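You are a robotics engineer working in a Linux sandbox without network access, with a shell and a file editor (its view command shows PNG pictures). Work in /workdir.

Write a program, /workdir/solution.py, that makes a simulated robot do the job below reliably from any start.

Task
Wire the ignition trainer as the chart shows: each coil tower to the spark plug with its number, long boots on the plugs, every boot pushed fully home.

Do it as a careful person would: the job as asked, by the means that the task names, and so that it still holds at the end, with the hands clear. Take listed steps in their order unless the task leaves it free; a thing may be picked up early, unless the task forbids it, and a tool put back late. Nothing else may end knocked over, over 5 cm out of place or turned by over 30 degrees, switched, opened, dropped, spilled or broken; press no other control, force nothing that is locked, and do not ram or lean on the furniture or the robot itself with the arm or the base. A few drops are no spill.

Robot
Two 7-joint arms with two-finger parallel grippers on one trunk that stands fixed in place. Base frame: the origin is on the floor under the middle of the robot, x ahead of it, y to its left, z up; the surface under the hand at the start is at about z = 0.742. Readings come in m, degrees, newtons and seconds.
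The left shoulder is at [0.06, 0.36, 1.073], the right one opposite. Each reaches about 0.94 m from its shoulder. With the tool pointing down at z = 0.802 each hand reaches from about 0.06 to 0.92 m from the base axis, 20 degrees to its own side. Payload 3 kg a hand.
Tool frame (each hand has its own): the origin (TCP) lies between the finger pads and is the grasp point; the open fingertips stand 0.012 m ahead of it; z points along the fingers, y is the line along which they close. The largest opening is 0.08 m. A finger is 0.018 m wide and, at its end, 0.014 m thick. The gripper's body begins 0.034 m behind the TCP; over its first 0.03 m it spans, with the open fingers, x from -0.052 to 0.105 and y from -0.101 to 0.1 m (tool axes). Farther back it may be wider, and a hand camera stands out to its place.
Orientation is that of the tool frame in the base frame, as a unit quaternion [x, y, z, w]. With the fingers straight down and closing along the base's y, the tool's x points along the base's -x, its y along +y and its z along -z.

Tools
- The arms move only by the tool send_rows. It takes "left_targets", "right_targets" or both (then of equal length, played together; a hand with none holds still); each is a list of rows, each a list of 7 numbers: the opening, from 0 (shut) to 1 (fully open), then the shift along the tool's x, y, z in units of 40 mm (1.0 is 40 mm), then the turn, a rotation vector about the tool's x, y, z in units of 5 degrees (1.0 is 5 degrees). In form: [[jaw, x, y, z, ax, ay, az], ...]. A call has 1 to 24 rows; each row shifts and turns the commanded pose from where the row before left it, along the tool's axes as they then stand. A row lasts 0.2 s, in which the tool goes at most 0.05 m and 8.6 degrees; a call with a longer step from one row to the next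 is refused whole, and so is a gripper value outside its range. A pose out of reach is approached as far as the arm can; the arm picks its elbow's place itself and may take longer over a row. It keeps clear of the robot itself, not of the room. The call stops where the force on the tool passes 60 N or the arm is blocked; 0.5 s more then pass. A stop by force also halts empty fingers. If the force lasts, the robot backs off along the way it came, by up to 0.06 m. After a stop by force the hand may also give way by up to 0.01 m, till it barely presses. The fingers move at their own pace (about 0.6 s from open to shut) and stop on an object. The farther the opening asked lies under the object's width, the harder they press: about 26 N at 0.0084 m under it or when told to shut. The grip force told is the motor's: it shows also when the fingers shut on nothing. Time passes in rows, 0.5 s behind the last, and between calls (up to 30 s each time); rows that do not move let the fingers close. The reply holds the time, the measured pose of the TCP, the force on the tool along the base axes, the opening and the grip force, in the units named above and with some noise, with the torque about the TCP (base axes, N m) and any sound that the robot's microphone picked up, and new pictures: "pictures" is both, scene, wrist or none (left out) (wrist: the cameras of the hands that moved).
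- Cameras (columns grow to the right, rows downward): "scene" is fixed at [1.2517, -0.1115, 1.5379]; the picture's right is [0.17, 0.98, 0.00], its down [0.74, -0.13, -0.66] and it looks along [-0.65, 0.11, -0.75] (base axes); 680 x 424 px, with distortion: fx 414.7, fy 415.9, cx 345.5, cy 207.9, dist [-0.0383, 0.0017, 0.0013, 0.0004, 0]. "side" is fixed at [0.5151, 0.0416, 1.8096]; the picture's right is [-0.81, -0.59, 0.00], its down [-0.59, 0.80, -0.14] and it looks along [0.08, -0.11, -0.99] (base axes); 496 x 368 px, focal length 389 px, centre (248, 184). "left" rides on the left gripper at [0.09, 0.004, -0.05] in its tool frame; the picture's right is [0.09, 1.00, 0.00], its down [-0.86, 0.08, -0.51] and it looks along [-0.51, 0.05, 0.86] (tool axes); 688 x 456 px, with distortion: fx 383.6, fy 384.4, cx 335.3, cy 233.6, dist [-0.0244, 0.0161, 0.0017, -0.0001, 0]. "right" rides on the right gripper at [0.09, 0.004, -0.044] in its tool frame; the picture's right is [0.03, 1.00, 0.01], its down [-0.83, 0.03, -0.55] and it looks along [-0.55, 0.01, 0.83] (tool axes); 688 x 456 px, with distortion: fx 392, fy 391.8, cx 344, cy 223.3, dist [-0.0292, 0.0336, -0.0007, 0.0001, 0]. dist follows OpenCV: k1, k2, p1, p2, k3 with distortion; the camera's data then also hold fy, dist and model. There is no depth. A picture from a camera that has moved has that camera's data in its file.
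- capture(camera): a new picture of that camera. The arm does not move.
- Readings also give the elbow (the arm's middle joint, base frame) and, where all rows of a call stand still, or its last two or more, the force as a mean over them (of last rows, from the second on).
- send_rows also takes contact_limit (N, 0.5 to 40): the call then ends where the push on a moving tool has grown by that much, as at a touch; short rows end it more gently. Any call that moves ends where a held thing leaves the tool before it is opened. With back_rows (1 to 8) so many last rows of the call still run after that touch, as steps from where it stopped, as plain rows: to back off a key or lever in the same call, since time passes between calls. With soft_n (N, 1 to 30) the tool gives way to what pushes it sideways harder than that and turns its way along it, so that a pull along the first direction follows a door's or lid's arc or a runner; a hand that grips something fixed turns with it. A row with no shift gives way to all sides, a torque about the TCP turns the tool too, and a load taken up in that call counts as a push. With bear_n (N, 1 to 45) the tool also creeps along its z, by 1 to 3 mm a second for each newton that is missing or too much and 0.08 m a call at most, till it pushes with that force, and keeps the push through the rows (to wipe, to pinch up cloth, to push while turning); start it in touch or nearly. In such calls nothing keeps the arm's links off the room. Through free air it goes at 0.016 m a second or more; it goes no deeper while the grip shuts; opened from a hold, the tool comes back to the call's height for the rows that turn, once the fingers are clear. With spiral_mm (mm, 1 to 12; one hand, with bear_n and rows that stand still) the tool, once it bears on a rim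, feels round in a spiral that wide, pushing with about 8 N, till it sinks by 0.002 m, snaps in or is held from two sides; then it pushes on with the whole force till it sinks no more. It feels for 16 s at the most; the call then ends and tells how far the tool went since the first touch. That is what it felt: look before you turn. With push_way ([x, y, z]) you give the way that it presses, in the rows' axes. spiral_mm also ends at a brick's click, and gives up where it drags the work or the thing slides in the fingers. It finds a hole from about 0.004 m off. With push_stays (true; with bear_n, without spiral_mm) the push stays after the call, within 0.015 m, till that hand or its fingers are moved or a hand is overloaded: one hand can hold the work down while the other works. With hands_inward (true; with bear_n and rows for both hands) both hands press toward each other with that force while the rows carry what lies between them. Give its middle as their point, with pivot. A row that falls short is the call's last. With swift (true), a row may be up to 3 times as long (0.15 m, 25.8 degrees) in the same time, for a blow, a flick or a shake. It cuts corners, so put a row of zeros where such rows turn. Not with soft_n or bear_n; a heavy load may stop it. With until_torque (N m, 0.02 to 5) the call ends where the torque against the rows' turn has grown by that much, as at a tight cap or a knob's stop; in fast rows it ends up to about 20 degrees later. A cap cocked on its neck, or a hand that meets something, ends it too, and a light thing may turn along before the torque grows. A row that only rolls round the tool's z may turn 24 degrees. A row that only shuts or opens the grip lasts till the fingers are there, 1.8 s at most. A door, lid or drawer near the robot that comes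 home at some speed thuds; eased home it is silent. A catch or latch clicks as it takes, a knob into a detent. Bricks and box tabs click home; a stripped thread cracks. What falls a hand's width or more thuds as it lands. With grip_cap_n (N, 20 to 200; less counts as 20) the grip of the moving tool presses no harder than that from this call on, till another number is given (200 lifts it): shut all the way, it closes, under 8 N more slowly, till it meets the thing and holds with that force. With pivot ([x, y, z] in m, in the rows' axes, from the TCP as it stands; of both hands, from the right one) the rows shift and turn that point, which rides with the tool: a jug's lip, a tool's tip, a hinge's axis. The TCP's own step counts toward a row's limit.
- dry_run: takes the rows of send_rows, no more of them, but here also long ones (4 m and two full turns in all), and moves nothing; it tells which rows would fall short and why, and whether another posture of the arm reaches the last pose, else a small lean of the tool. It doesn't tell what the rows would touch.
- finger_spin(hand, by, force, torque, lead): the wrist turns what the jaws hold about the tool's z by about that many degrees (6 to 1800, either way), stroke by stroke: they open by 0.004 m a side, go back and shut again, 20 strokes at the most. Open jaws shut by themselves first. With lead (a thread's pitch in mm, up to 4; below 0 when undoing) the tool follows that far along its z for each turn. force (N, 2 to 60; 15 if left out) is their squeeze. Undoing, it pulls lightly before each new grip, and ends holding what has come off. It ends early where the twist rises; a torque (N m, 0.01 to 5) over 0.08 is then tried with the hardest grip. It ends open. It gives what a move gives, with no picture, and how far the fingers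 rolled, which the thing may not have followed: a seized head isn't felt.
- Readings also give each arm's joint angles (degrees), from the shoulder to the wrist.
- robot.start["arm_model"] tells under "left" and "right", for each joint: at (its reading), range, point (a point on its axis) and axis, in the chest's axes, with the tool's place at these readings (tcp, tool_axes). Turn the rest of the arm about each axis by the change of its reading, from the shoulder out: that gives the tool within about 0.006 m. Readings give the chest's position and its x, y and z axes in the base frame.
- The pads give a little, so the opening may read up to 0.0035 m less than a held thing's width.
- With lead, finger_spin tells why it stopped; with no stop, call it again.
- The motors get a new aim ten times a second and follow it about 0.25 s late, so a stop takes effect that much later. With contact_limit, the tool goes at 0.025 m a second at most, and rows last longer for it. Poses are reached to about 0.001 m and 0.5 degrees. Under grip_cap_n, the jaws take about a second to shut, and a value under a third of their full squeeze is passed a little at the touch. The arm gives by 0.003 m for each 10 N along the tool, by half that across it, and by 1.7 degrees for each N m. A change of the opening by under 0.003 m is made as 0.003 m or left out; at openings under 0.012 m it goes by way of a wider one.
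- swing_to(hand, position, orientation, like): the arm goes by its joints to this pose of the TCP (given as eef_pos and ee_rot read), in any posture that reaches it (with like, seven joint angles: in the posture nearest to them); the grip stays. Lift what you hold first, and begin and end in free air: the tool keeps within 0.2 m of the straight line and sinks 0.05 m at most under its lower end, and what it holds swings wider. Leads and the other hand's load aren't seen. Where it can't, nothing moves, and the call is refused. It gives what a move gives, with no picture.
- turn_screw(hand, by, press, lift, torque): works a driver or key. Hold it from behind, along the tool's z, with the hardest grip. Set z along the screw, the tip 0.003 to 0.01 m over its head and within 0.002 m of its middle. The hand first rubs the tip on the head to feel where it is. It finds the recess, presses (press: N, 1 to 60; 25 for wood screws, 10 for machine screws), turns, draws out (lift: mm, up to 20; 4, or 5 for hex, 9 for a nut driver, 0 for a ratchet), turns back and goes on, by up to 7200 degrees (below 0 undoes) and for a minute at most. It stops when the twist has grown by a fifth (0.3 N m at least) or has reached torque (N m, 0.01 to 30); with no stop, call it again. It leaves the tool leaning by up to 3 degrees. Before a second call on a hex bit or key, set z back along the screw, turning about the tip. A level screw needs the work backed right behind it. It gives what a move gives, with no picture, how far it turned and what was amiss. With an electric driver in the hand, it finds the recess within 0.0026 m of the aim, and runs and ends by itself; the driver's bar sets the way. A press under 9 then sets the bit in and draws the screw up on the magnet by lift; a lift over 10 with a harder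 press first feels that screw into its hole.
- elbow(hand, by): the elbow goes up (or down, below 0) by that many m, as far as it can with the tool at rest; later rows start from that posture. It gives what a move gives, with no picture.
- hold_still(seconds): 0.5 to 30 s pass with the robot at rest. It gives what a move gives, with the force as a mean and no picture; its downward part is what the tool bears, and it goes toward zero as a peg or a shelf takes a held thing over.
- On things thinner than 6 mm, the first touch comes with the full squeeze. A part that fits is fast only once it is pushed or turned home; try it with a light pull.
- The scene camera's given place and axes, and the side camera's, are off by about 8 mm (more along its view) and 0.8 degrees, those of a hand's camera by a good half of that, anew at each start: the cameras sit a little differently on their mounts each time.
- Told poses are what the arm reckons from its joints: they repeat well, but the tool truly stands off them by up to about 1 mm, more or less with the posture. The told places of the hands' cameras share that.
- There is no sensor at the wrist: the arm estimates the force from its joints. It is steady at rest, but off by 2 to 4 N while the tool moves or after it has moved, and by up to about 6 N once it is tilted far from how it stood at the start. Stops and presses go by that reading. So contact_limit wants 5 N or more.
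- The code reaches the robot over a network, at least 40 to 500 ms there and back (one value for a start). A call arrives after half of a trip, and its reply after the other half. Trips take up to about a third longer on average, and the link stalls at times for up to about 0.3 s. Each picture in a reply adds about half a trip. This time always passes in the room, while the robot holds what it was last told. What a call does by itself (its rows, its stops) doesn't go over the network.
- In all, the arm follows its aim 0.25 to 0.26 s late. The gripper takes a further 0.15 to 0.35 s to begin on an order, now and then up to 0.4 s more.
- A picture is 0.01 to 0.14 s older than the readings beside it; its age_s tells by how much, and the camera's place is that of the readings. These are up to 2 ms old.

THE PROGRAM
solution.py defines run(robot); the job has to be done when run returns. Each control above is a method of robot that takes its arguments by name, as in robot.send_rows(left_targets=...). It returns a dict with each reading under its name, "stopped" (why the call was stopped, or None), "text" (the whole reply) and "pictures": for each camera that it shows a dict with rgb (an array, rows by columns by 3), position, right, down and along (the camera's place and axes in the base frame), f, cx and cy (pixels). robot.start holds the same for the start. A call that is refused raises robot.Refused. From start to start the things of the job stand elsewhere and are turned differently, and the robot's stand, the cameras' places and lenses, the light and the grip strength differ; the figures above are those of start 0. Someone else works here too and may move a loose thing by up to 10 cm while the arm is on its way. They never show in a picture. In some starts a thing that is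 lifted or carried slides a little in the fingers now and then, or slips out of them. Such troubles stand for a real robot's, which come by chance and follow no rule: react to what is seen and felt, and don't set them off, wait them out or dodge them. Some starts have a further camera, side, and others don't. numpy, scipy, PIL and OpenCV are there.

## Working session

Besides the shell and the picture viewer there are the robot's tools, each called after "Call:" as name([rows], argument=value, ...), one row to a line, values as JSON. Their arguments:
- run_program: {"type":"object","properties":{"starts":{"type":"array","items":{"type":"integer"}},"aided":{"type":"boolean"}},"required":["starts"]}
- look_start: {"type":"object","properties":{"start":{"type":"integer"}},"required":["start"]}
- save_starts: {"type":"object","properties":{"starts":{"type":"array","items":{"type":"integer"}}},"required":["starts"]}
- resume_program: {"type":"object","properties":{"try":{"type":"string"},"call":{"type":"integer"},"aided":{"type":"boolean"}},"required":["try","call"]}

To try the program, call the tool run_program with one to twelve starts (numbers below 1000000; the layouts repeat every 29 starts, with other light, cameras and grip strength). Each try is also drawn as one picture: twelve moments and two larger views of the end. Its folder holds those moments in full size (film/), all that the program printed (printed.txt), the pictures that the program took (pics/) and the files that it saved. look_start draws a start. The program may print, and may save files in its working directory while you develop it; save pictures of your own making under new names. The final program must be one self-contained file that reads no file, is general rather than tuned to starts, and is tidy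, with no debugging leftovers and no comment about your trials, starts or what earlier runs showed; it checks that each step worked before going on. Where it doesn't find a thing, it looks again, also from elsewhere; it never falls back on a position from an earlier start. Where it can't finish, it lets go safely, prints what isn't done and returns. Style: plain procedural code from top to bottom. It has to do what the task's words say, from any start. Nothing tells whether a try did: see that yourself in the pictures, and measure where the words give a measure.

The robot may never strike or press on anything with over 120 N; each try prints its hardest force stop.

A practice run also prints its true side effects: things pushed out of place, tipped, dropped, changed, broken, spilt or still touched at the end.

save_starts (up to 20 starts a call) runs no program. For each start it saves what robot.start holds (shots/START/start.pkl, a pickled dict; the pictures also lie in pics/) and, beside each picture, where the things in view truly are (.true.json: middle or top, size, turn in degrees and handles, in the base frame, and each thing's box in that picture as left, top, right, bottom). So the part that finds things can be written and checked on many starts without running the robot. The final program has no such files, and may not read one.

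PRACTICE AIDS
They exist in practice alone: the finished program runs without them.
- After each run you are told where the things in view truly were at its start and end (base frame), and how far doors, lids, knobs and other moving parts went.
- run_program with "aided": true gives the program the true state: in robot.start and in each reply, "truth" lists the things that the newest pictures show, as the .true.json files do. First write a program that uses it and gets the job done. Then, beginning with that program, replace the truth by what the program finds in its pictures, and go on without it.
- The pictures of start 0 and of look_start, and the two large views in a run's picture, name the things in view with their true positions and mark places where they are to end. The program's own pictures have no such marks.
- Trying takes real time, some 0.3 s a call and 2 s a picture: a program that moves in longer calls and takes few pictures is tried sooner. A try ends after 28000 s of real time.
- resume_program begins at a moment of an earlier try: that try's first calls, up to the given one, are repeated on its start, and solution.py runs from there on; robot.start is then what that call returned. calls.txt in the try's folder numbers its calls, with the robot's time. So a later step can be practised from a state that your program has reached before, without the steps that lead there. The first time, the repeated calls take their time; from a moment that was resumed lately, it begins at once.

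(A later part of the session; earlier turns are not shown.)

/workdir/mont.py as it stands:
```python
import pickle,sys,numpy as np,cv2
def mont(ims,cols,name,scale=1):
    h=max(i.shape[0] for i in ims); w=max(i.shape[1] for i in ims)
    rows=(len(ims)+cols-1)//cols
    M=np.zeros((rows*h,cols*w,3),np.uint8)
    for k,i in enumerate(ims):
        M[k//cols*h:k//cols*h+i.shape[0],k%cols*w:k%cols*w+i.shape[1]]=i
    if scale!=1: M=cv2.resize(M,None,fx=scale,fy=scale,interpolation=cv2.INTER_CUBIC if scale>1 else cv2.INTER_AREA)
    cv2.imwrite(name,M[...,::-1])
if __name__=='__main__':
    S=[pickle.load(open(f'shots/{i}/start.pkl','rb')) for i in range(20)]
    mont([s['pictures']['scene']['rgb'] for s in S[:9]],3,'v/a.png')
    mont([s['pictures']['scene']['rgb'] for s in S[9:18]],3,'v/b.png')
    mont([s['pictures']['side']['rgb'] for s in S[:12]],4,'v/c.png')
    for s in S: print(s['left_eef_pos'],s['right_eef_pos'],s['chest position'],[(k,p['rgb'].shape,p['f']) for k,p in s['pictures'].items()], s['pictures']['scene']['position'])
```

View /workdir/v/a.png

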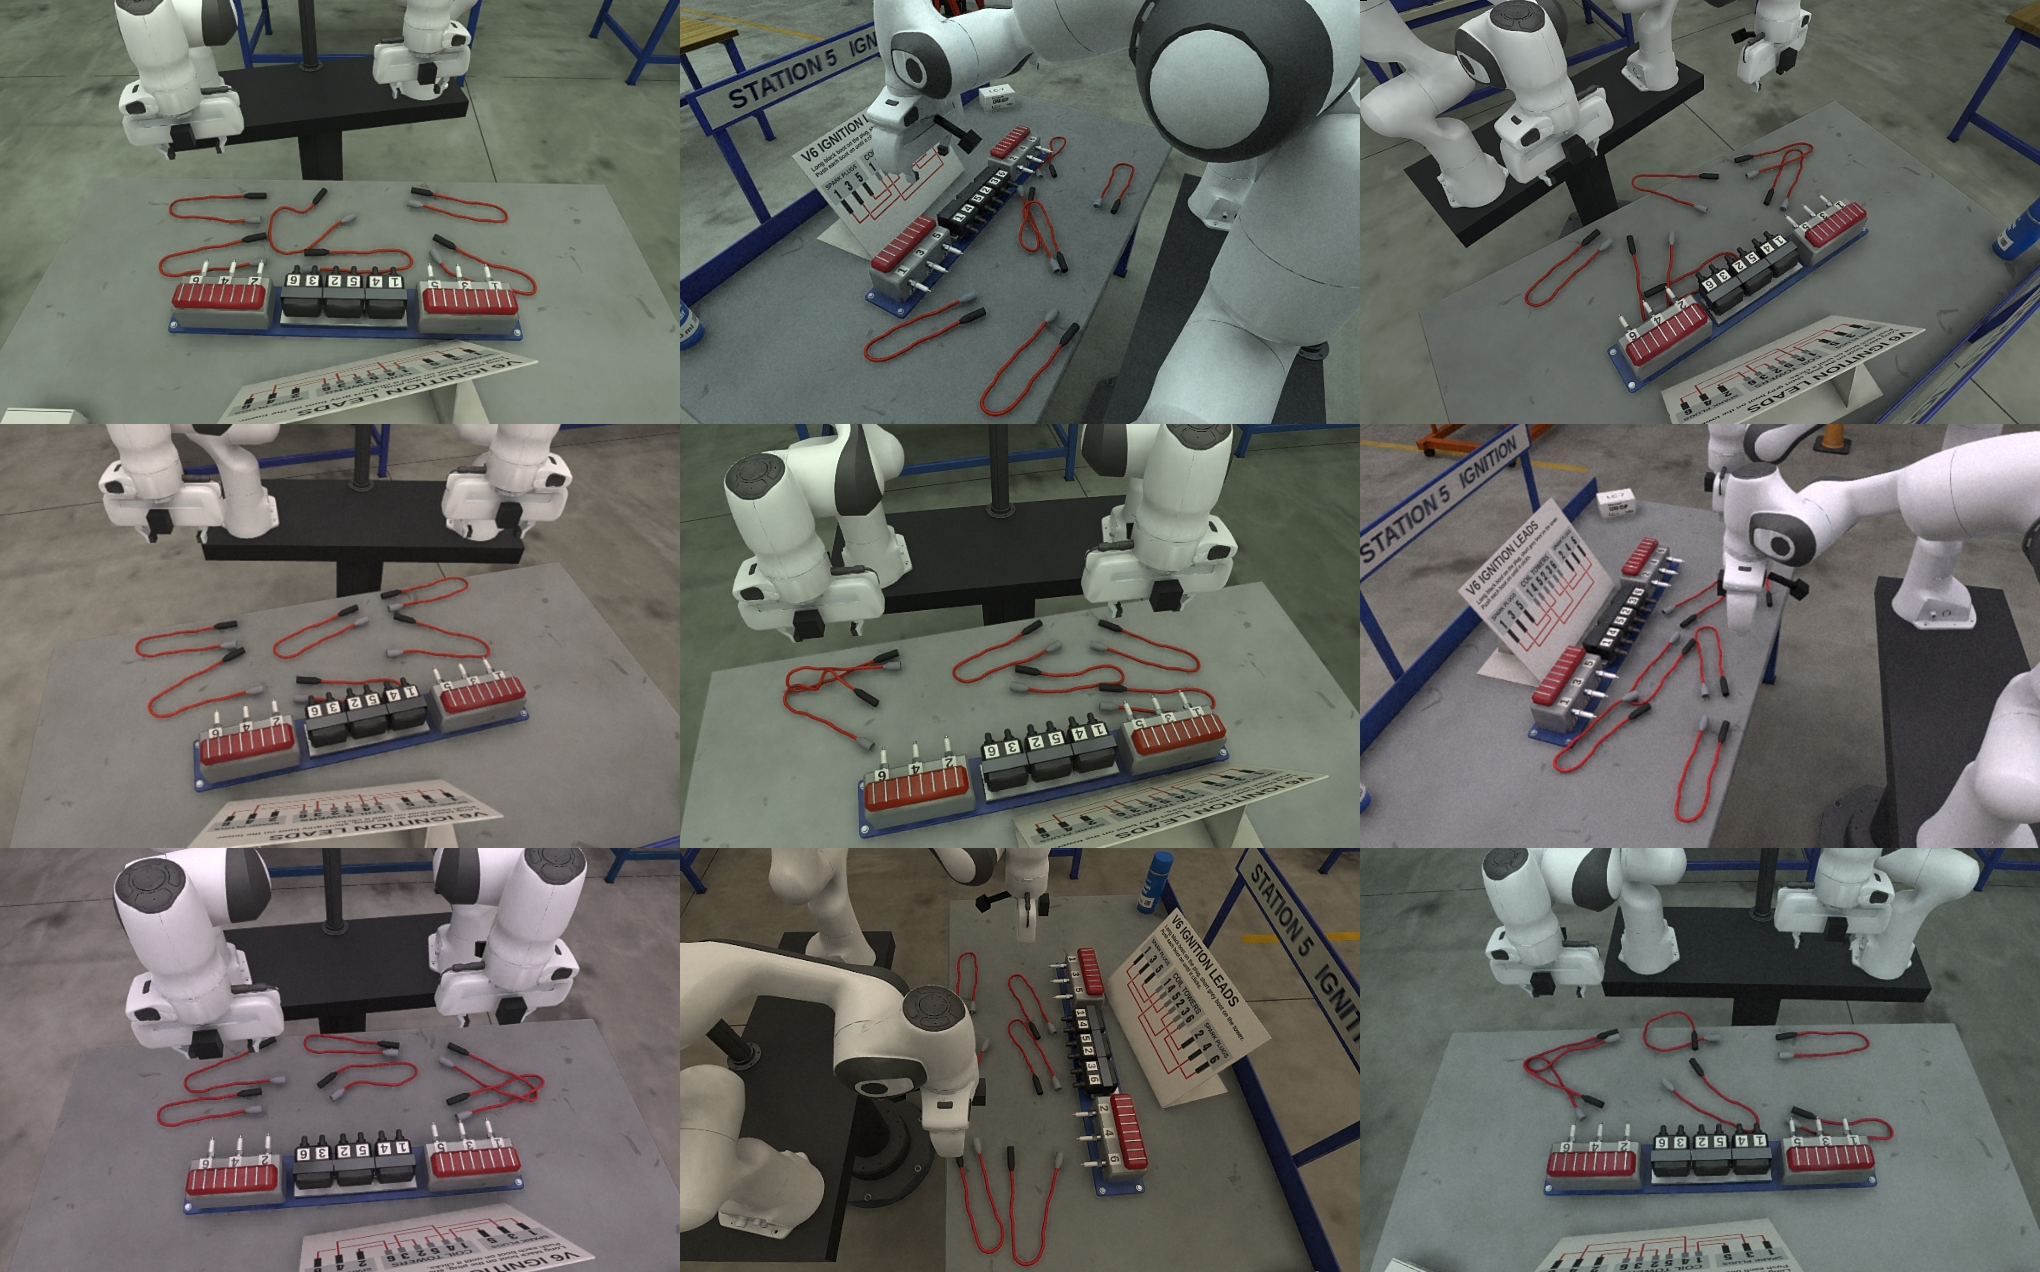

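View /workdir/v/c.png

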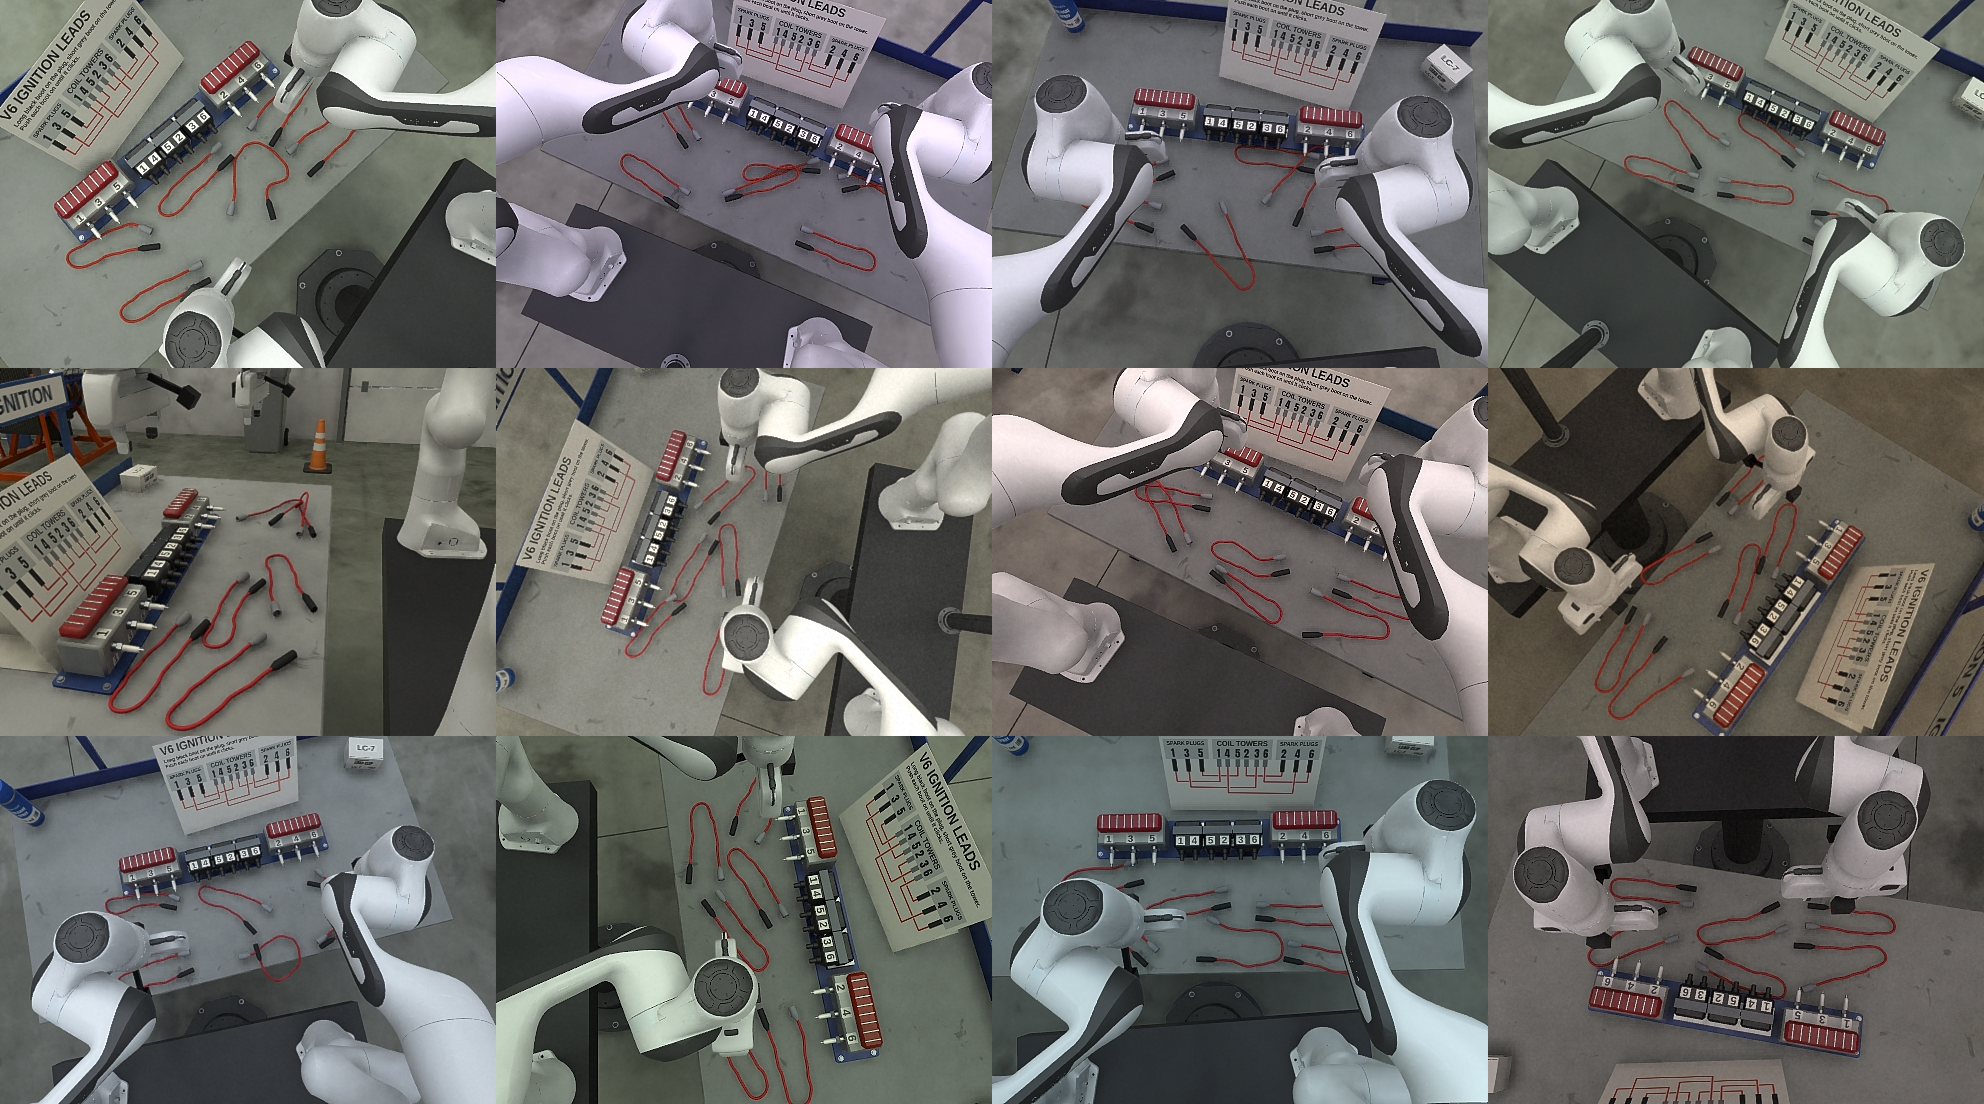

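```bash
cd /workdir; python -c "
import json,glob,pickle,numpy as np
from mont import mont
names={}
for i in range(20):
    seen={}
    for f in glob.glob(f'shots/{i}/pics/*.true.json'):
        for t in json.load(open(f))['things']:
            t=dict(t); t.pop('box',None)
            seen[json.dumps(t)]=t
            names.setdefault(t['name'],t)
    print(i,[ (t['name'][0],*t['centre']) for t in seen.values() if 'boot' in t['name']])
for n,t in names.items(): print(t)
S=[pickle.load(open(f'shots/{i}/start.pkl','rb')) for i in range(20)]
mont([S[i]['pictures'][c]['rgb'] for i in (1,2,4) for c in ('left','right')],2,'v/a.png',1.4)
"
```

```text
0 [('l', 0.547, 0.208, 0.751), ('s', 0.585, 0.178, 0.752), ('l', 0.514, -0.061, 0.751), ('s', 0.601, -0.001, 0.752), ('l', 0.478, -0.225, 0.751), ('s', 0.562, -0.233, 0.752), ('l', 0.715, 0.212, 0.751), ('s', 0.753, 0.178, 0.752), ('l', 0.687, -0.09, 0.751), ('s', 0.732, -0.108, 0.752)]
1 [('l', 0.277, 0.212, 0.756), ('s', 0.327, 0.187, 0.758), ('l', 0.365, 0.034, 0.756), ('s', 0.375, 0.054, 0.759), ('l', 0.307, -0.223, 0.756), ('s', 0.355, -0.213, 0.758), ('l', 0.475, 0.261, 0.756), ('s', 0.509, 0.225, 0.758), ('l', 0.536, -0.161, 0.757), ('s', 0.567, -0.157, 0.759)]
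2 [('l', 0.552, 0.252, 0.745), ('s', 0.611, 0.217, 0.748), ('l', 0.523, 0.125, 0.745), ('s', 0.586, 0.022, 0.747), ('l', 0.442, -0.246, 0.745), ('s', 0.489, -0.233, 0.746), ('l', 0.698, 0.185, 0.745), ('s', 0.747, 0.192, 0.746), ('l', 0.677, -0.23, 0.745), ('s', 0.72, -0.254, 0.746)]
3 [('l', 0.375, 0.07, 0.756), ('s', 0.423, 0.078, 0.757), ('l', 0.438, -0.047, 0.756), ('s', 0.474, -0.015, 0.757), ('l', 0.49, -0.357, 0.756), ('s', 0.554, -0.338, 0.757), ('l', 0.463, 0.1, 0.756), ('s', 0.571, 0.066, 0.757), ('l', 0.652, -0.136, 0.756), ('s', 0.699, -0.148, 0.757)]
4 [('l', 0.345, 0.208, 0.752), ('s', 0.404, 0.166, 0.753), ('l', 0.326, 0.019, 0.752), ('s', 0.39, 0.061, 0.753), ('l', 0.366, -0.322, 0.752), ('s', 0.397, -0.306, 0.754), ('l', 0.519, 0.169, 0.752), ('s', 0.563, 0.148, 0.753), ('l', 0.448, -0.006, 0.752), ('s', 0.49, -0.032, 0.753)]
5 [('l', 0.527, 0.178, 0.756), ('s', 0.574, 0.165, 0.757), ('l', 0.547, 0.042, 0.756), ('s', 0.59, 0.065, 0.757), ('l', 0.474, -0.306, 0.756), ('s', 0.52, -0.288, 0.757), ('l', 0.723, 0.154, 0.756), ('s', 0.753, 0.121, 0.763), ('l', 0.657, -0.072, 0.756), ('s', 0.7, -0.096, 0.757)]
6 [('l', 0.374, 0.27, 0.751), ('s', 0.409, 0.23, 0.751), ('l', 0.335, 0.093, 0.749), ('s', 0.362, 0.093, 0.751), ('l', 0.291, -0.226, 0.749), ('s', 0.409, -0.195, 0.751), ('l', 0.515, 0.233, 0.752), ('s', 0.559, 0.234, 0.751), ('l', 0.421, -0.073, 0.749), ('s', 0.466, -0.053, 0.751)]
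7 [('l', 0.398, 0.178, 0.741), ('s', 0.446, 0.168, 0.742), ('l', 0.436, 0.039, 0.741), ('s', 0.484, 0.031, 0.742), ('l', 0.428, -0.274, 0.741), ('s', 0.472, -0.253, 0.742), ('l', 0.623, 0.085, 0.741), ('s', 0.671, 0.091, 0.742), ('l', 0.622, -0.086, 0.741), ('s', 0.671, -0.084, 0.742)]
8 [('l', 0.362, 0.034, 0.755), ('s', 0.426, 0.027, 0.757), ('l', 0.382, -0.209, 0.756), ('s', 0.378, -0.163, 0.762), ('l', 0.367, -0.44, 0.756), ('s', 0.384, -0.424, 0.758), ('l', 0.591, 0.054, 0.755), ('s', 0.617, 0.028, 0.758), ('l', 0.469, -0.199, 0.755), ('s', 0.522, -0.268, 0.757)]
9 [('l', 0.442, 0.171, 0.742), ('s', 0.529, 0.164, 0.743), ('l', 0.49, 0.064, 0.742), ('s', 0.526, 0.097, 0.743), ('l', 0.477, -0.233, 0.742), ('s', 0.518, -0.205, 0.743), ('l', 0.579, 0.307, 0.742), ('s', 0.65, 0.262, 0.743), ('l', 0.64, 0.024, 0.742), ('s', 0.69, 0.042, 0.743)]
10 [('l', 0.359, 0.138, 0.749), ('s', 0.39, 0.099, 0.75), ('l', 0.342, -0.052, 0.749), ('s', 0.452, -0.079, 0.75), ('l', 0.32, -0.299, 0.749), ('s', 0.367, -0.305, 0.75), ('l', 0.575, 0.145, 0.749), ('s', 0.639, 0.152, 0.75), ('l', 0.49, -0.104, 0.749), ('s', 0.539, -0.107, 0.75)]
11 [('l', 0.481, 0.192, 0.747), ('s', 0.538, 0.171, 0.748), ('l', 0.481, 0.056, 0.747), ('s', 0.544, 0.084, 0.748), ('l', 0.412, -0.18, 0.747), ('s', 0.461, -0.18, 0.748), ('l', 0.593, 0.144, 0.747), ('s', 0.706, 0.147, 0.748), ('l', 0.606, -0.103, 0.747), ('s', 0.643, -0.136, 0.748)]
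12 [('l', 0.389, 0.157, 0.75), ('s', 0.426, 0.14, 0.752), ('l', 0.384, -0.004, 0.75), ('s', 0.432, -0.012, 0.751), ('l', 0.392, -0.333, 0.75), ('s', 0.441, -0.331, 0.751), ('l', 0.597, 0.177, 0.75), ('s', 0.58, 0.147, 0.752), ('l', 0.485, -0.146, 0.75), ('s', 0.528, -0.17, 0.751)]
13 [('l', 0.474, 0.247, 0.741), ('s', 0.583, 0.229, 0.742), ('l', 0.544, -0.012, 0.741), ('s', 0.587, 0.011, 0.742), ('l', 0.543, -0.277, 0.741), ('s', 0.589, -0.259, 0.742), ('l', 0.646, 0.222, 0.741), ('s', 0.7, 0.211, 0.742), ('l', 0.645, 0.004, 0.741), ('s', 0.736, -0.003, 0.742)]
14 [('l', 0.399, 0.145, 0.742), ('s', 0.436, 0.115, 0.743), ('l', 0.386, -0.134, 0.742), ('s', 0.434, -0.145, 0.743), ('l', 0.356, -0.386, 0.742), ('s', 0.461, -0.339, 0.743), ('l', 0.525, 0.116, 0.744), ('s', 0.569, 0.112, 0.743), ('l', 0.561, -0.154, 0.742), ('s', 0.586, -0.125, 0.743)]
15 [('l', 0.428, 0.191, 0.749), ('s', 0.476, 0.202, 0.75), ('l', 0.478, 0.027, 0.749), ('s', 0.524, 0.045, 0.75), ('l', 0.452, -0.293, 0.749), ('s', 0.493, -0.298, 0.752), ('l', 0.629, 0.257, 0.749), ('s', 0.676, 0.244, 0.75), ('l', 0.673, -0.208, 0.749), ('s', 0.717, -0.23, 0.75)]
16 [('l', 0.413, 0.174, 0.748), ('s', 0.401, 0.06, 0.75), ('l', 0.427, 0.003, 0.748), ('s', 0.46, 0.005, 0.75), ('l', 0.415, -0.263, 0.748), ('s', 0.515, -0.245, 0.75), ('l', 0.605, 0.254, 0.748), ('s', 0.644, 0.224, 0.75), ('l', 0.546, -0.028, 0.748), ('s', 0.577, -0.059, 0.75)]
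17 [('l', 0.295, 0.203, 0.742), ('s', 0.303, 0.151, 0.744), ('l', 0.31, 0.035, 0.742), ('s', 0.413, 0.037, 0.744), ('l', 0.258, -0.296, 0.742), ('s', 0.308, -0.272, 0.744), ('l', 0.531, 0.113, 0.743), ('s', 0.555, 0.082, 0.746), ('l', 0.474, -0.04, 0.742), ('s', 0.52, -0.055, 0.744)]
18 [('l', 0.355, 0.136, 0.75), ('s', 0.402, 0.12, 0.751), ('l', 0.397, -0.085, 0.75), ('s', 0.441, -0.063, 0.751), ('l', 0.422, -0.349, 0.75), ('s', 0.471, -0.344, 0.751), ('l', 0.46, 0.174, 0.75), ('s', 0.509, 0.168, 0.751), ('l', 0.612, -0.19, 0.75), ('s', 0.661, -0.197, 0.751)]
19 [('l', 0.37, 0.212, 0.739), ('s', 0.414, 0.192, 0.741), ('l', 0.441, -0.016, 0.743), ('s', 0.423, -0.053, 0.741), ('l', 0.421, -0.244, 0.739), ('s', 0.47, -0.236, 0.741), ('l', 0.586, 0.132, 0.739), ('s', 0.631, 0.112, 0.741), ('l', 0.532, -0.149, 0.739), ('s', 0.577, -0.161, 0.741)]
{'name': 'ignition lead', 'centre': [0.623, 0.306, 0.747], 'corners': [[0.646, 0.394, 0.746], [0.559, 0.232, 0.751], [0.593, 0.193, 0.752], [0.675, 0.383, 0.746]], 'top_z': 0.752}
{'name': 'long boot', 'centre': [0.547, 0.208, 0.751], 'size': [0.017, 0.017, 0.058], 'yaw': -159.0, 'tilt': 90, 'foot_top_z': [0.742, 0.759]}
{'name': 'short boot', 'centre': [0.585, 0.178, 0.752], 'size': [0.019, 0.019, 0.038], 'yaw': 123.0, 'tilt': 90, 'foot_top_z': [0.742, 0.761]}
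```

View /workdir/v/a.png

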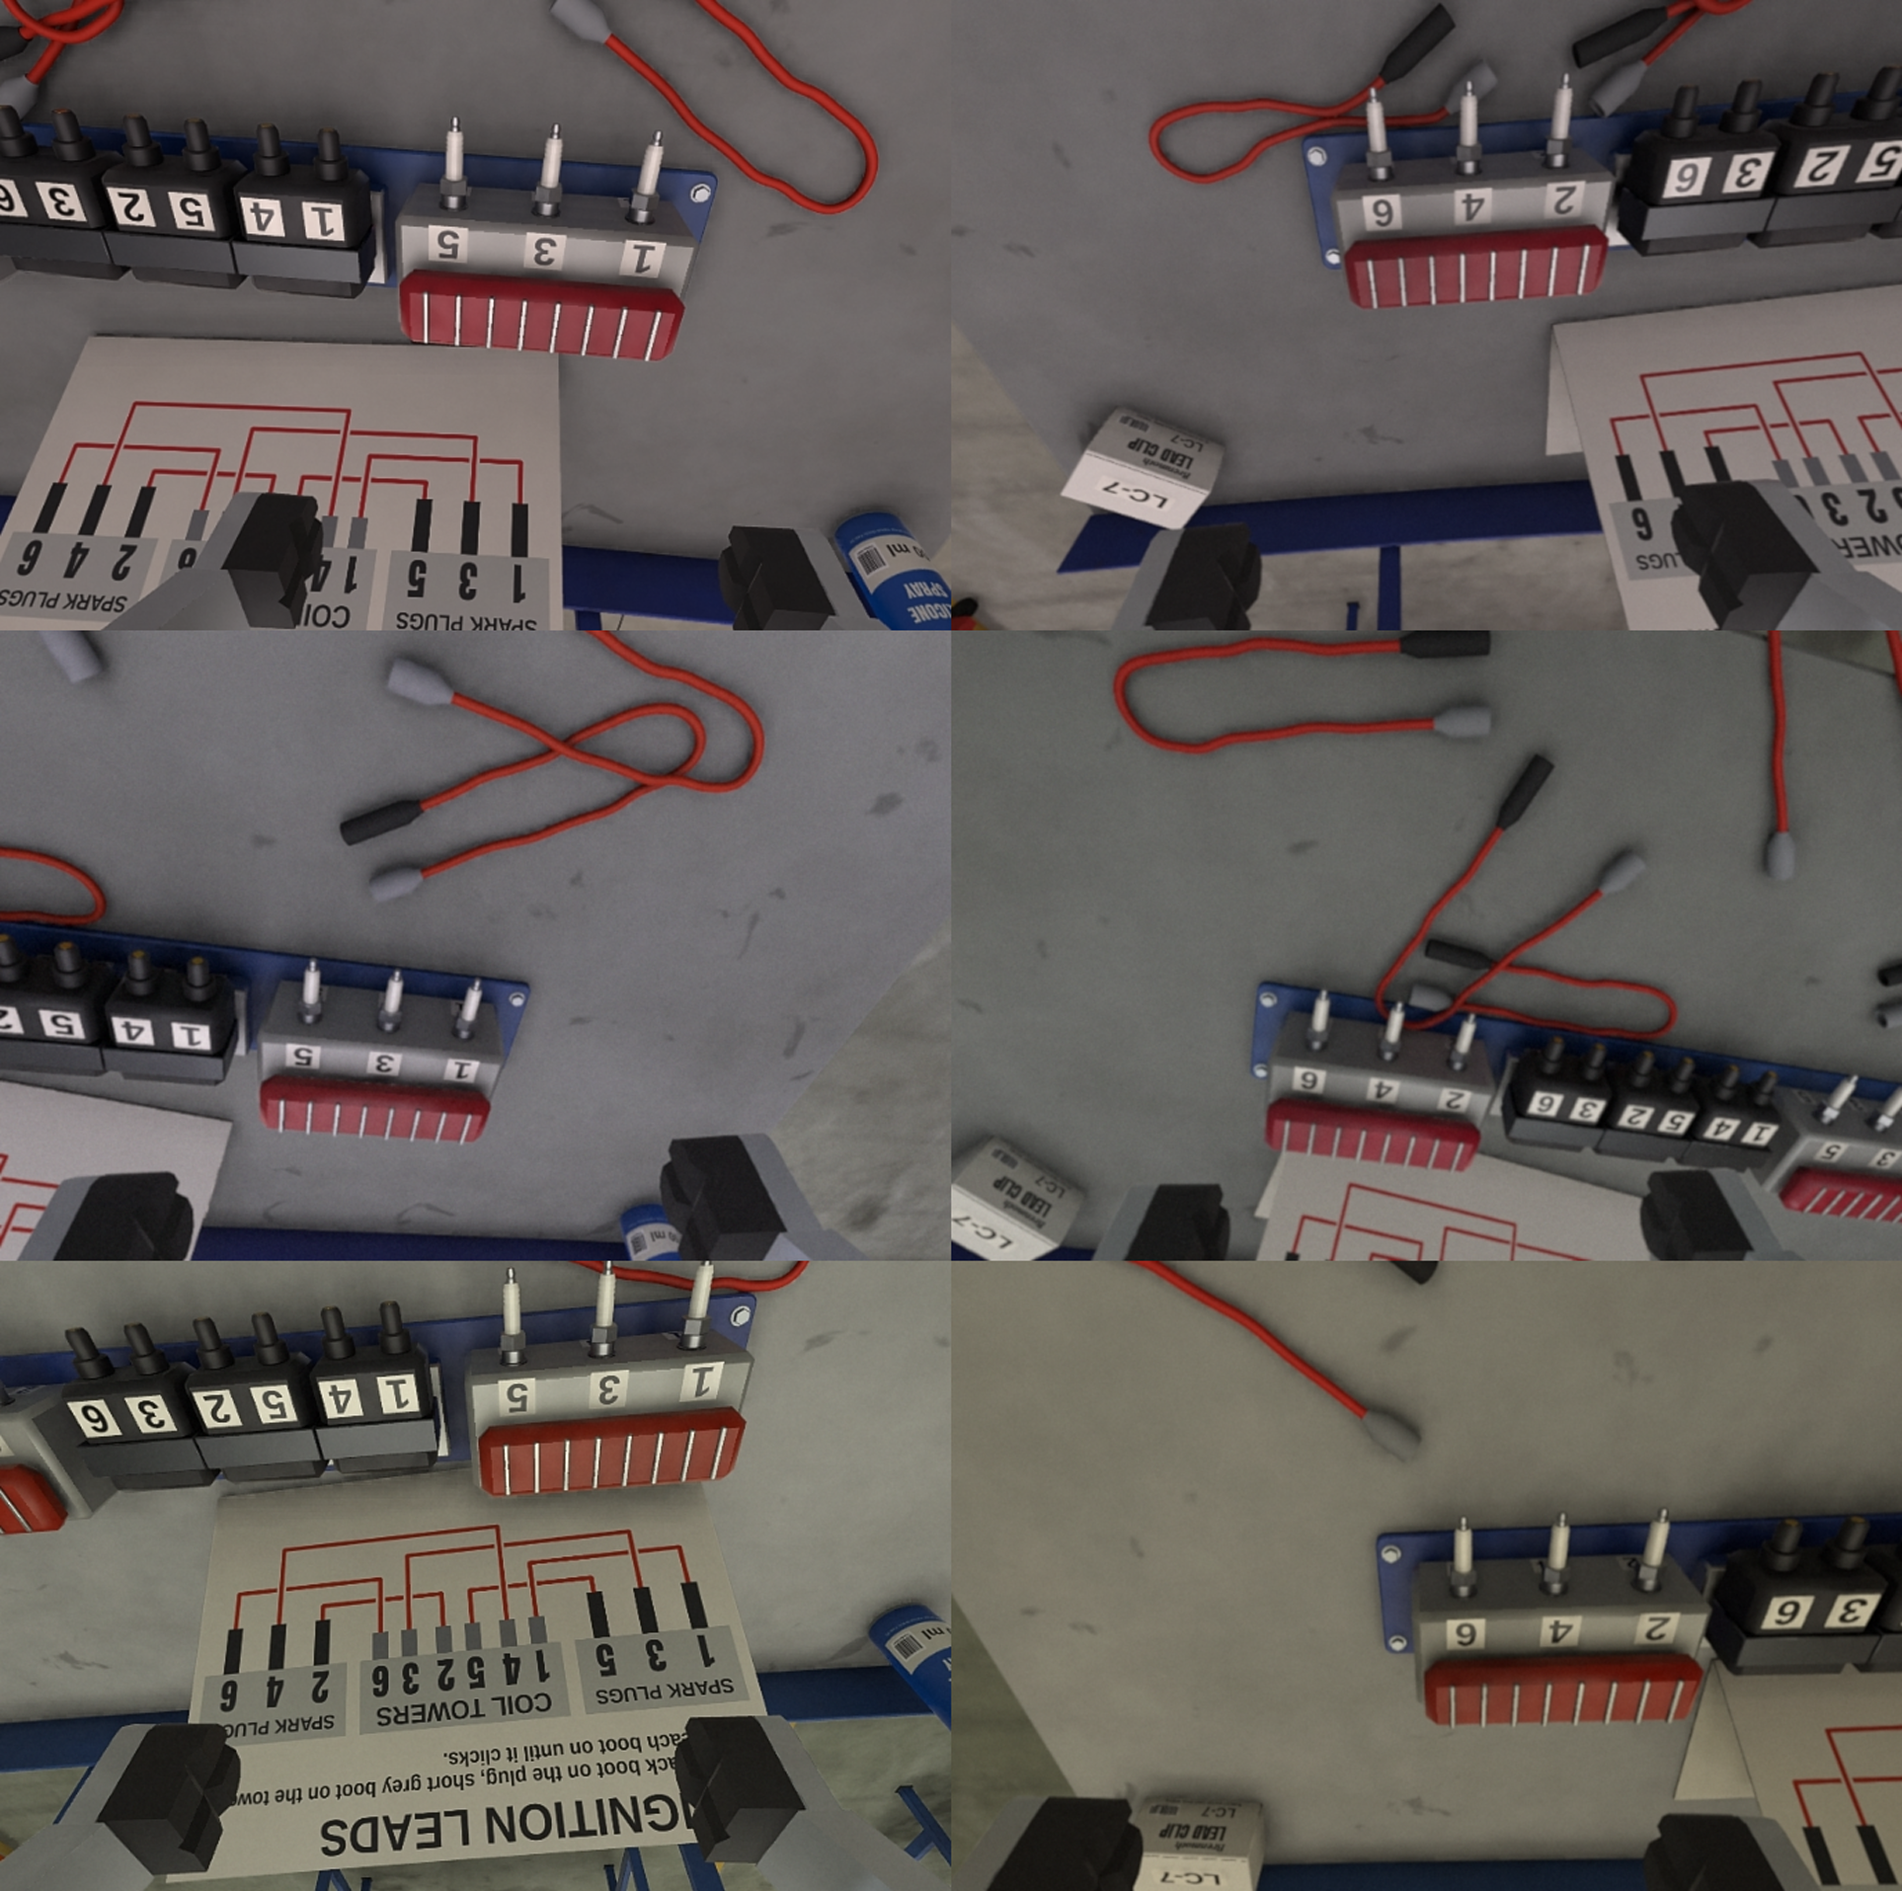

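```bash
cd /workdir; cat > dev.py <<'E'
import pickle,json,glob,numpy as np,cv2
from scipy.spatial.transform import Rotation as Rot
from mont import mont
np.set_printoptions(precision=4,suppress=True,linewidth=160)
def load(i): return pickle.load(open(f'/workdir/shots/{i}/start.pkl','rb'))
def KD(p): return np.array([[p['f'],0,p['cx']],[0,p.get('fy',p['f']),p['cy']],[0,0,1.]]),np.array(p.get('dist',np.zeros(5)),float)
def axes(p): return np.array([p['right'],p['down'],p['along']],float).T
def proj(p,X):
    X=np.asarray(X,float); c=(X-p['position'])@axes(p); K,d=KD(p)
    x=c[...,0]/c[...,2]; y=c[...,1]/c[...,2]; r=x*x+y*y; g=1+d[0]*r+d[1]*r*r
    return np.stack([K[0,0]*(x*g+2*d[2]*x*y+d[3]*(r+2*x*x))+K[0,2],K[1,1]*(y*g+d[2]*(r+2*y*y)+2*d[3]*x*y)+K[1,2]],-1)
def ray(p,uv):
    K,d=KD(p); n=cv2.undistortPoints(np.array(uv,float).reshape(-1,1,2),K,d).reshape(-1,2)
    r=np.c_[n,np.ones(len(n))]@axes(p).T
    return r/np.linalg.norm(r,axis=1)[:,None]
def tri(obs):
    A=np.zeros((3,3));b=np.zeros(3)
    for p,uv in obs:
        r=ray(p,uv)[0]; M=np.eye(3)-np.outer(r,r); A+=M; b+=M@p['position']
    return np.linalg.solve(A,b)
def ortho(p,z,x0,x1,y0,y1,res):
    xs=np.arange(x1,x0,-res); ys=np.arange(y1,y0,-res)
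    X,Y=np.meshgrid(xs,ys,indexing='ij'); uv=proj(p,np.stack([X,Y,X*0+z],-1)).astype(np.float32)
    return cv2.remap(p['rgb'],uv[...,0],uv[...,1],cv2.INTER_LINEAR)
E
python -c "
from dev import *
s=load(4);P=s['pictures']
# plug tips: 5, 1 left cam ; 6, 2 right cam
sc=P['scene']
print(tri([(P['left'],(517/1.4,(1285-1277)/1.4)),(sc,(1122-680,703-424))]))
print(tri([(P['right'],((1482-963)/1.4,(1537-1277)/1.4)),(sc,(883-680,749-424))]))
print(tri([(P['right'],((1685-963)/1.4,(1529-1277)/1.4)),(sc,(946-680,737-424))]))
print(tri([(P['right'],((1483-963)/1.4,(1655-1277)/1.4)),(sc,(884-680,777-424))]))
print(tri([(P['left'],(523/1.4,(1415-1277)/1.4)),(sc,(1132-680,724-424))]))
"
```

```text
[0.5751 0.1746 0.7582]
[ 0.627  -0.3028  0.7813]
[ 0.616  -0.1794  0.7863]
[ 0.6989 -0.2948  0.8132]
[0.6475 0.1738 0.7999]
```

```bash
cd /workdir; cat > xlib.py <<'E'
import numpy as np, pickle, cv2, time
from scipy.spatial.transform import Rotation as Rot
np.set_printoptions(precision=4,suppress=True,linewidth=160)
DOWN=np.diag([-1.,1,-1])
S={}
def Rz(a): return Rot.from_euler('z',a,degrees=True).as_matrix()
def Ry(a): return Rot.from_euler('y',a,degrees=True).as_matrix()
def Rx(a): return Rot.from_euler('x',a,degrees=True).as_matrix()
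def pose(h): r=S['r']; return np.array(r[h+'_eef_pos']),Rot.from_quat(r[h+'_ee_rot']).as_matrix()
def move(robot,h,p,R,jaw=1,pictures='none',step=.045,**kw):
    p0,R0=pose(h); p=np.array(p,float)
    rv=Rot.from_matrix(R0.T@R).as_rotvec()
    n=int(max(1,np.ceil(np.linalg.norm(p-p0)/step),np.ceil(np.degrees(np.linalg.norm(rv))/8)))
    rows=[]
    for k in range(n):
        Rk=R0@Rot.from_rotvec(rv*k/n).as_matrix()
        rows.append([jaw,*(Rk.T@(p-p0)/n/.04),*(np.degrees(rv)/n/5)])
    for i in range(0,n,24):
        S['r']=robot.send_rows(**{h+'_targets':[[float(v) for v in r] for r in rows[i:i+24]]},pictures='none',**kw)
    q,Q=pose(h)
    print('move',h,p,'err',(q-p)*1000,np.degrees(Rot.from_matrix(R.T@Q).as_rotvec()),S['r']['stopped'],S['r'][h+'_force'],S['r'][h+'_joint angles'],S['r'][h+'_finger_gap'],S['r']['time'])
    return S['r']
SH=[]
def shot(robot,h,tag=''):
    r=robot.capture(camera=h)
    p=dict(r['pictures'][h]); p['cam']=h; p['tag']=tag
    if h in('left','right'):
        if h+'_eef_pos' in r: S['r']=r
        p['tcp'],p['R']=pose(h); p['gap']=S['r'][h+'_finger_gap']
    SH.append(p); return p
def save(): pickle.dump(SH,open('shots.pkl','wb'))
E
cat > x1.py <<'E'
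def run(robot):
    S['r']=robot.start
    print([a for a in dir(robot) if not a.startswith('_')])
    h='left'
    move(robot,'right',[.45,-.5,1.05],DOWN)
    print(S['r']['text'])
    for p,R in [([.55,.22,.92],DOWN),([.6,.22,.87],DOWN),([.55,.22,.87],Ry(-30)@DOWN),([.58,.26,.87],Rz(-60)@DOWN),([.58,.32,.85],Rz(-90)@Ry(-25)@DOWN),([.58,.18,.87],Rz(50)@DOWN),
                ([.6,.1,.88],DOWN),([.6,.02,.87],DOWN),([.56,.02,.86],Ry(-30)@DOWN),([.6,.06,.87],Rz(-60)@DOWN),([.6,.0,.88],Rz(50)@DOWN),([.55,.0,1.0],DOWN),([.6,-.1,.88],DOWN),([.6,-.1,.95],Rz(-60)@DOWN)]:
        move(robot,h,p,R); shot(robot,h)
    print(S['r']['text'])
    move(robot,h,[.45,.5,1.05],DOWN)
    h='right'
    for p,R in [([.58,-.24,.92],DOWN),([.63,-.24,.87],DOWN),([.58,-.24,.87],Ry(-30)@DOWN),([.62,-.28,.87],Rz(60)@DOWN),([.63,-.34,.85],Rz(90)@Ry(-25)@DOWN),([.62,-.2,.87],Rz(-50)@DOWN),
                ([.62,-.1,.88],DOWN),([.61,-.02,.87],DOWN),([.57,-.02,.86],Ry(-30)@DOWN),([.61,-.06,.87],Rz(60)@DOWN),([.6,.0,.88],Rz(-50)@DOWN),([.55,.0,1.0],DOWN),([.6,.1,.88],DOWN),([.6,.1,.95],Rz(60)@DOWN)]:
        move(robot,h,p,R); shot(robot,h)
    save()
E
cat xlib.py x1.py > solution.py
```

```text
(no output)
```

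Call:
run_program(starts=[4], aided=true)

```text
start 4: the program ran to its end; ended at 73 s after 58 calls; force stops 0; side effects: none; picture: runs/002_start4/film.png
truly, at the start (base frame, m): ignition lead middle [0.439, 0.295, 0.748]; long boot middle [0.345, 0.208, 0.752], turned -144.0 degrees; short boot middle [0.404, 0.166, 0.753], turned 114.0 degrees; ignition lead middle [0.406, -0.077, 0.748]; long boot middle [0.326, 0.019, 0.752], turned -120.0 degrees; short boot middle [0.39, 0.061, 0.753], turned 127.0 degrees; ignition lead middle [0.407, -0.436, 0.763]; long boot middle [0.366, -0.322, 0.752], turned 18.0 degrees; short boot middle [0.397, -0.306, 0.754], turned 0.0 degrees; ignition lead middle [0.565, 0.283, 0.748]; long boot middle [0.519, 0.169, 0.752], turned -17.0 degrees; short boot middle [0.563, 0.148, 0.753], turned 92.0 degrees; ignition lead middle [0.485, 0.105, 0.748]; long boot middle [0.448, -0.006, 0.752], turned -64.0 degrees; short boot middle [0.49, -0.032, 0.753], turned 81.0 degrees; ignition lead middle [0.473, -0.457, 0.758]
truly, at the end (base frame, m): ignition lead middle [0.439, 0.295, 0.748]; long boot middle [0.345, 0.208, 0.752], turned -144.0 degrees; short boot middle [0.404, 0.166, 0.753], turned 114.0 degrees; ignition lead middle [0.406, -0.077, 0.748]; long boot middle [0.326, 0.019, 0.752], turned -120.0 degrees; short boot middle [0.39, 0.061, 0.753], turned 127.0 degrees; ignition lead middle [0.407, -0.436, 0.763]; long boot middle [0.366, -0.322, 0.752], turned 18.0 degrees; short boot middle [0.397, -0.306, 0.754], turned 0.0 degrees; ignition lead middle [0.565, 0.283, 0.748]; long boot middle [0.519, 0.169, 0.752], turned -17.0 degrees; short boot middle [0.563, 0.148, 0.753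], turned 92.0 degrees; ignition lead middle [0.485, 0.105, 0.748]; long boot middle [0.448, -0.006, 0.752], turned -64.0 degrees; short boot middle [0.49, -0.032, 0.753], turned 81.0 degrees; ignition lead middle [0.473, -0.457, 0.758]
]
left joints allow a turn about the tool's z of: [210.0, -140.0]
chest position: [0.0003, -0.0001, 1.073]
chest axes: [[1.0, 0.0, -0.0001], [0.0, 1.0, 0.0], [0.0001, 0.0, 1.0]]
move left [0.45 0.5  1.05] err [-2.5 -0.2  0.5] [ 0.1146 -0.3438 -0.1146] None [1.2, -0.6, -1.8] [-22.3, -22.4, 2.2, 145.3, 1.3, 56.8, -20.8] 0.0799 39.3
move right [ 0.58 -0.24  0.92] err [-0.7 -1.3  0.4] [0.     0.1146 0.1146] None [0.2, -0.1, 0.2] [7.5, 10.0, 5.4, 130.3, -1.4, 39.8, 14.0] 0.0799 42.3
move right [ 0.63 -0.24  0.87] err [ 0.6  0.8 -0.2] [ 0.2292  0.1146 -0.3438] None [0.2, 0.3, 0.3] [7.5, 22.7, 4.5, 120.1, -3.1, 37.4, 13.7] 0.0799 43.5
move right [ 0.58 -0.24  0.87] err [-0.8 -0.2  0. ] [-0.3243 -0.1583  0.5617] None [0.6, -2.6, -0.3] [49.9, 20.7, -40.9, 145.6, -29.8, -13.2, 45.8] 0.0799 45.2
move right [ 0.62 -0.28  0.87] err [0.4 1.3 0.4] [ 0.1986  0.1146 -0.1581] None [0.8, 0.1, 0.7] [-25.2, 24.4, 33.4, 123.2, -22.0, 38.0, -36.8] 0.0799 48.8
move right [ 0.63 -0.34  0.85] err [0.1 0.  0. ] [ 0.0791  0.4257 -0.0175] None [1.5, 1.0, -0.7] [-54.8, 39.2, 52.0, 122.0, -9.6, 35.8, -91.0] 0.0799 50.8
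move right [ 0.62 -0.2   0.87] err [-0.5 -0.2  0.2] [-0.0554  0.1523  0.3107] None [-0.1, -0.7, 0.8] [11.0, 22.5, 4.9, 120.5, -2.7, 37.1, 68.1] 0.0799 55.2
move right [ 0.62 -0.1   0.88] err [-0.1 -0.3  0.3] [-0.2292 -0.1146 -0.6875] None [0.0, -0.3, 0.8] [10.6, 26.9, 14.9, 112.4, -9.8, 41.7, 30.6] 0.0799 57.4
move right [ 0.61 -0.02  0.87] err [ 0.9 -0.3  0.1] [ 0.4584 -0.1146  0.2292] None [0.3, -0.8, 1.4] [16.4, 32.8, 16.7, 104.7, -13.4, 44.6, 40.4] 0.0799 58.7
move right [ 0.57 -0.02  0.86] err [-0.3  0.6  0.5] [-0.4645  0.0929  0.4804] None [1.0, -2.4, 0.3] [45.7, 25.7, -15.0, 123.8, -58.7, 10.7, 90.0] 0.0799 60.3
move right [ 0.61 -0.06  0.87] err [-0.8  0.4  0.4] [-0.1146  0.1985 -0.4139] None [-0.6, 0.3, 0.6] [0.8, 32.5, 29.7, 109.3, -22.5, 44.2, -17.3] 0.0799 63.0
move right [0.6  0.   0.88] err [ 1.2 -0.3 -0.2] [ 0.1592 -0.2007  0.4144] None [0.1, -1.9, 0.1] [25.2, 31.3, 9.2, 104.3, -7.1, 45.0, 88.5] 0.0799 66.8
move right [0.55 0.   1.  ] err [-0.2 -0.1 -0.6] [-0.1146  0.      0.    ] None [1.6, 0.1, 0.2] [17.8, 15.0, 19.7, 110.7, -6.0, 55.2, 40.3] 0.0799 69.1
move right [0.6  0.1  0.88] err [-0.4 -0.3  0.6] [ 0.1146 -0.1146  0.    ] None [0.7, -0.2, 1.3] [25.9, 42.2, 18.2, 87.1, -15.3, 53.1, 48.9] 0.0799 70.7
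move right [0.6  0.1  0.95] err [ 1.2 -0.1  0.4] [-0.1411 -0.2137 -0.1006] None [0.1, -0.3, 0.6] [17.4, 39.2, 29.7, 84.9, -20.6, 61.4, -8.7] 0.0799 73.2
```

```bash
cd /workdir; ls runs/002_start4 runs/002_start4/*/ | head -30; head -24 runs/002_start4/printed.txt; python -c "
from dev import *
SH=pickle.load(open(glob.glob('runs/002_start4/**/shots.pkl',recursive=True)[0],'rb'))
mont([p['rgb'] for p in SH[:6]],2,'v/a.png')
mont([p['rgb'] for p in SH[6:12]],2,'v/b.png')
"
```

```text
runs/002_start4:
calls.txt
film
film.png
pics
printed.txt
shots.pkl
solution.py

runs/002_start4/film/:
00_0s.png
01_5s.png
02_11s.png
03_23s.png
04_29s.png
05_36s.png
06_42s.png
07_49s.png
08_55s.png
09_67s.png
10_73s.png
11_73s.png

runs/002_start4/pics/:
000_left.json
000_left.png
000_right.json
000_right.png
000_scene.json
000_scene.png
['Refused', 'start']
move right [ 0.45 -0.5   1.05] err [-0.2  0.4  0.4] [0.     0.1146 0.1146] None [0.2, -0.2, -1.0] [-7.6, -22.2, -11.6, 144.7, -5.2, 57.4, -15.4] 0.0799 2.4
time: 2.4
left_eef_pos: [0.6112, 0.1403, 1.1145]
left_ee_rot: [0.001, 1.0, 0.0, 0.0]
left_force: [0.2, 2.1, 1.3]
left_wrist_torque: [-0.25, 0.12, 0.05]
left_finger_gap: 0.0799
left_gripper_force: 0.0
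left_joint angles: [17.8, 6.3, 4.1, 104.1, -0.5, 69.6, 22.0]
left_elbow: [0.1691, 0.319, 1.3779]
right_eef_pos: [0.4498, -0.4996, 1.0504]
right_ee_rot: [0.001, 1.0, 0.0, -0.001]
right_force: [0.2, -0.2, -1.0]
right_wrist_torque: [0.13, -0.07, 0.14]
right_finger_gap: 0.0799
right_gripper_force: 0.1
right_joint angles: [-7.6, -22.2, -11.6, 144.7, -5.2, 57.4, -15.4]
right_elbow: [0.013, -0.37, 1.396]
right joints allow a turn about the tool's z of: [140.0, -240.0]
chest position: [0.0002, -0.0001, 1.073]
chest axes: [[1.0, 0.0, 0.0], [0.0, 1.0, 0.0], [0.0, 0.0, 1.0]]
move left [0.55 0.22 0.92] err [0.  0.2 0.1] [ 0.1146 -0.1146  0.1146] None [0.7, 0.1, 1.5] [14.1, 6.7, 1.7, 135.1, -0.2, 38.2, 15.9] 0.0799 4.0
move left [0.6  0.22 0.87] err [-0.5  0.5  0.3] [0.     0.1146 0.    ] None [2.1, 0.8, 0.6] [13.4, 19.2, 1.1, 125.7, -0.6, 35.2, 14.9] 0.0799 5.3
```

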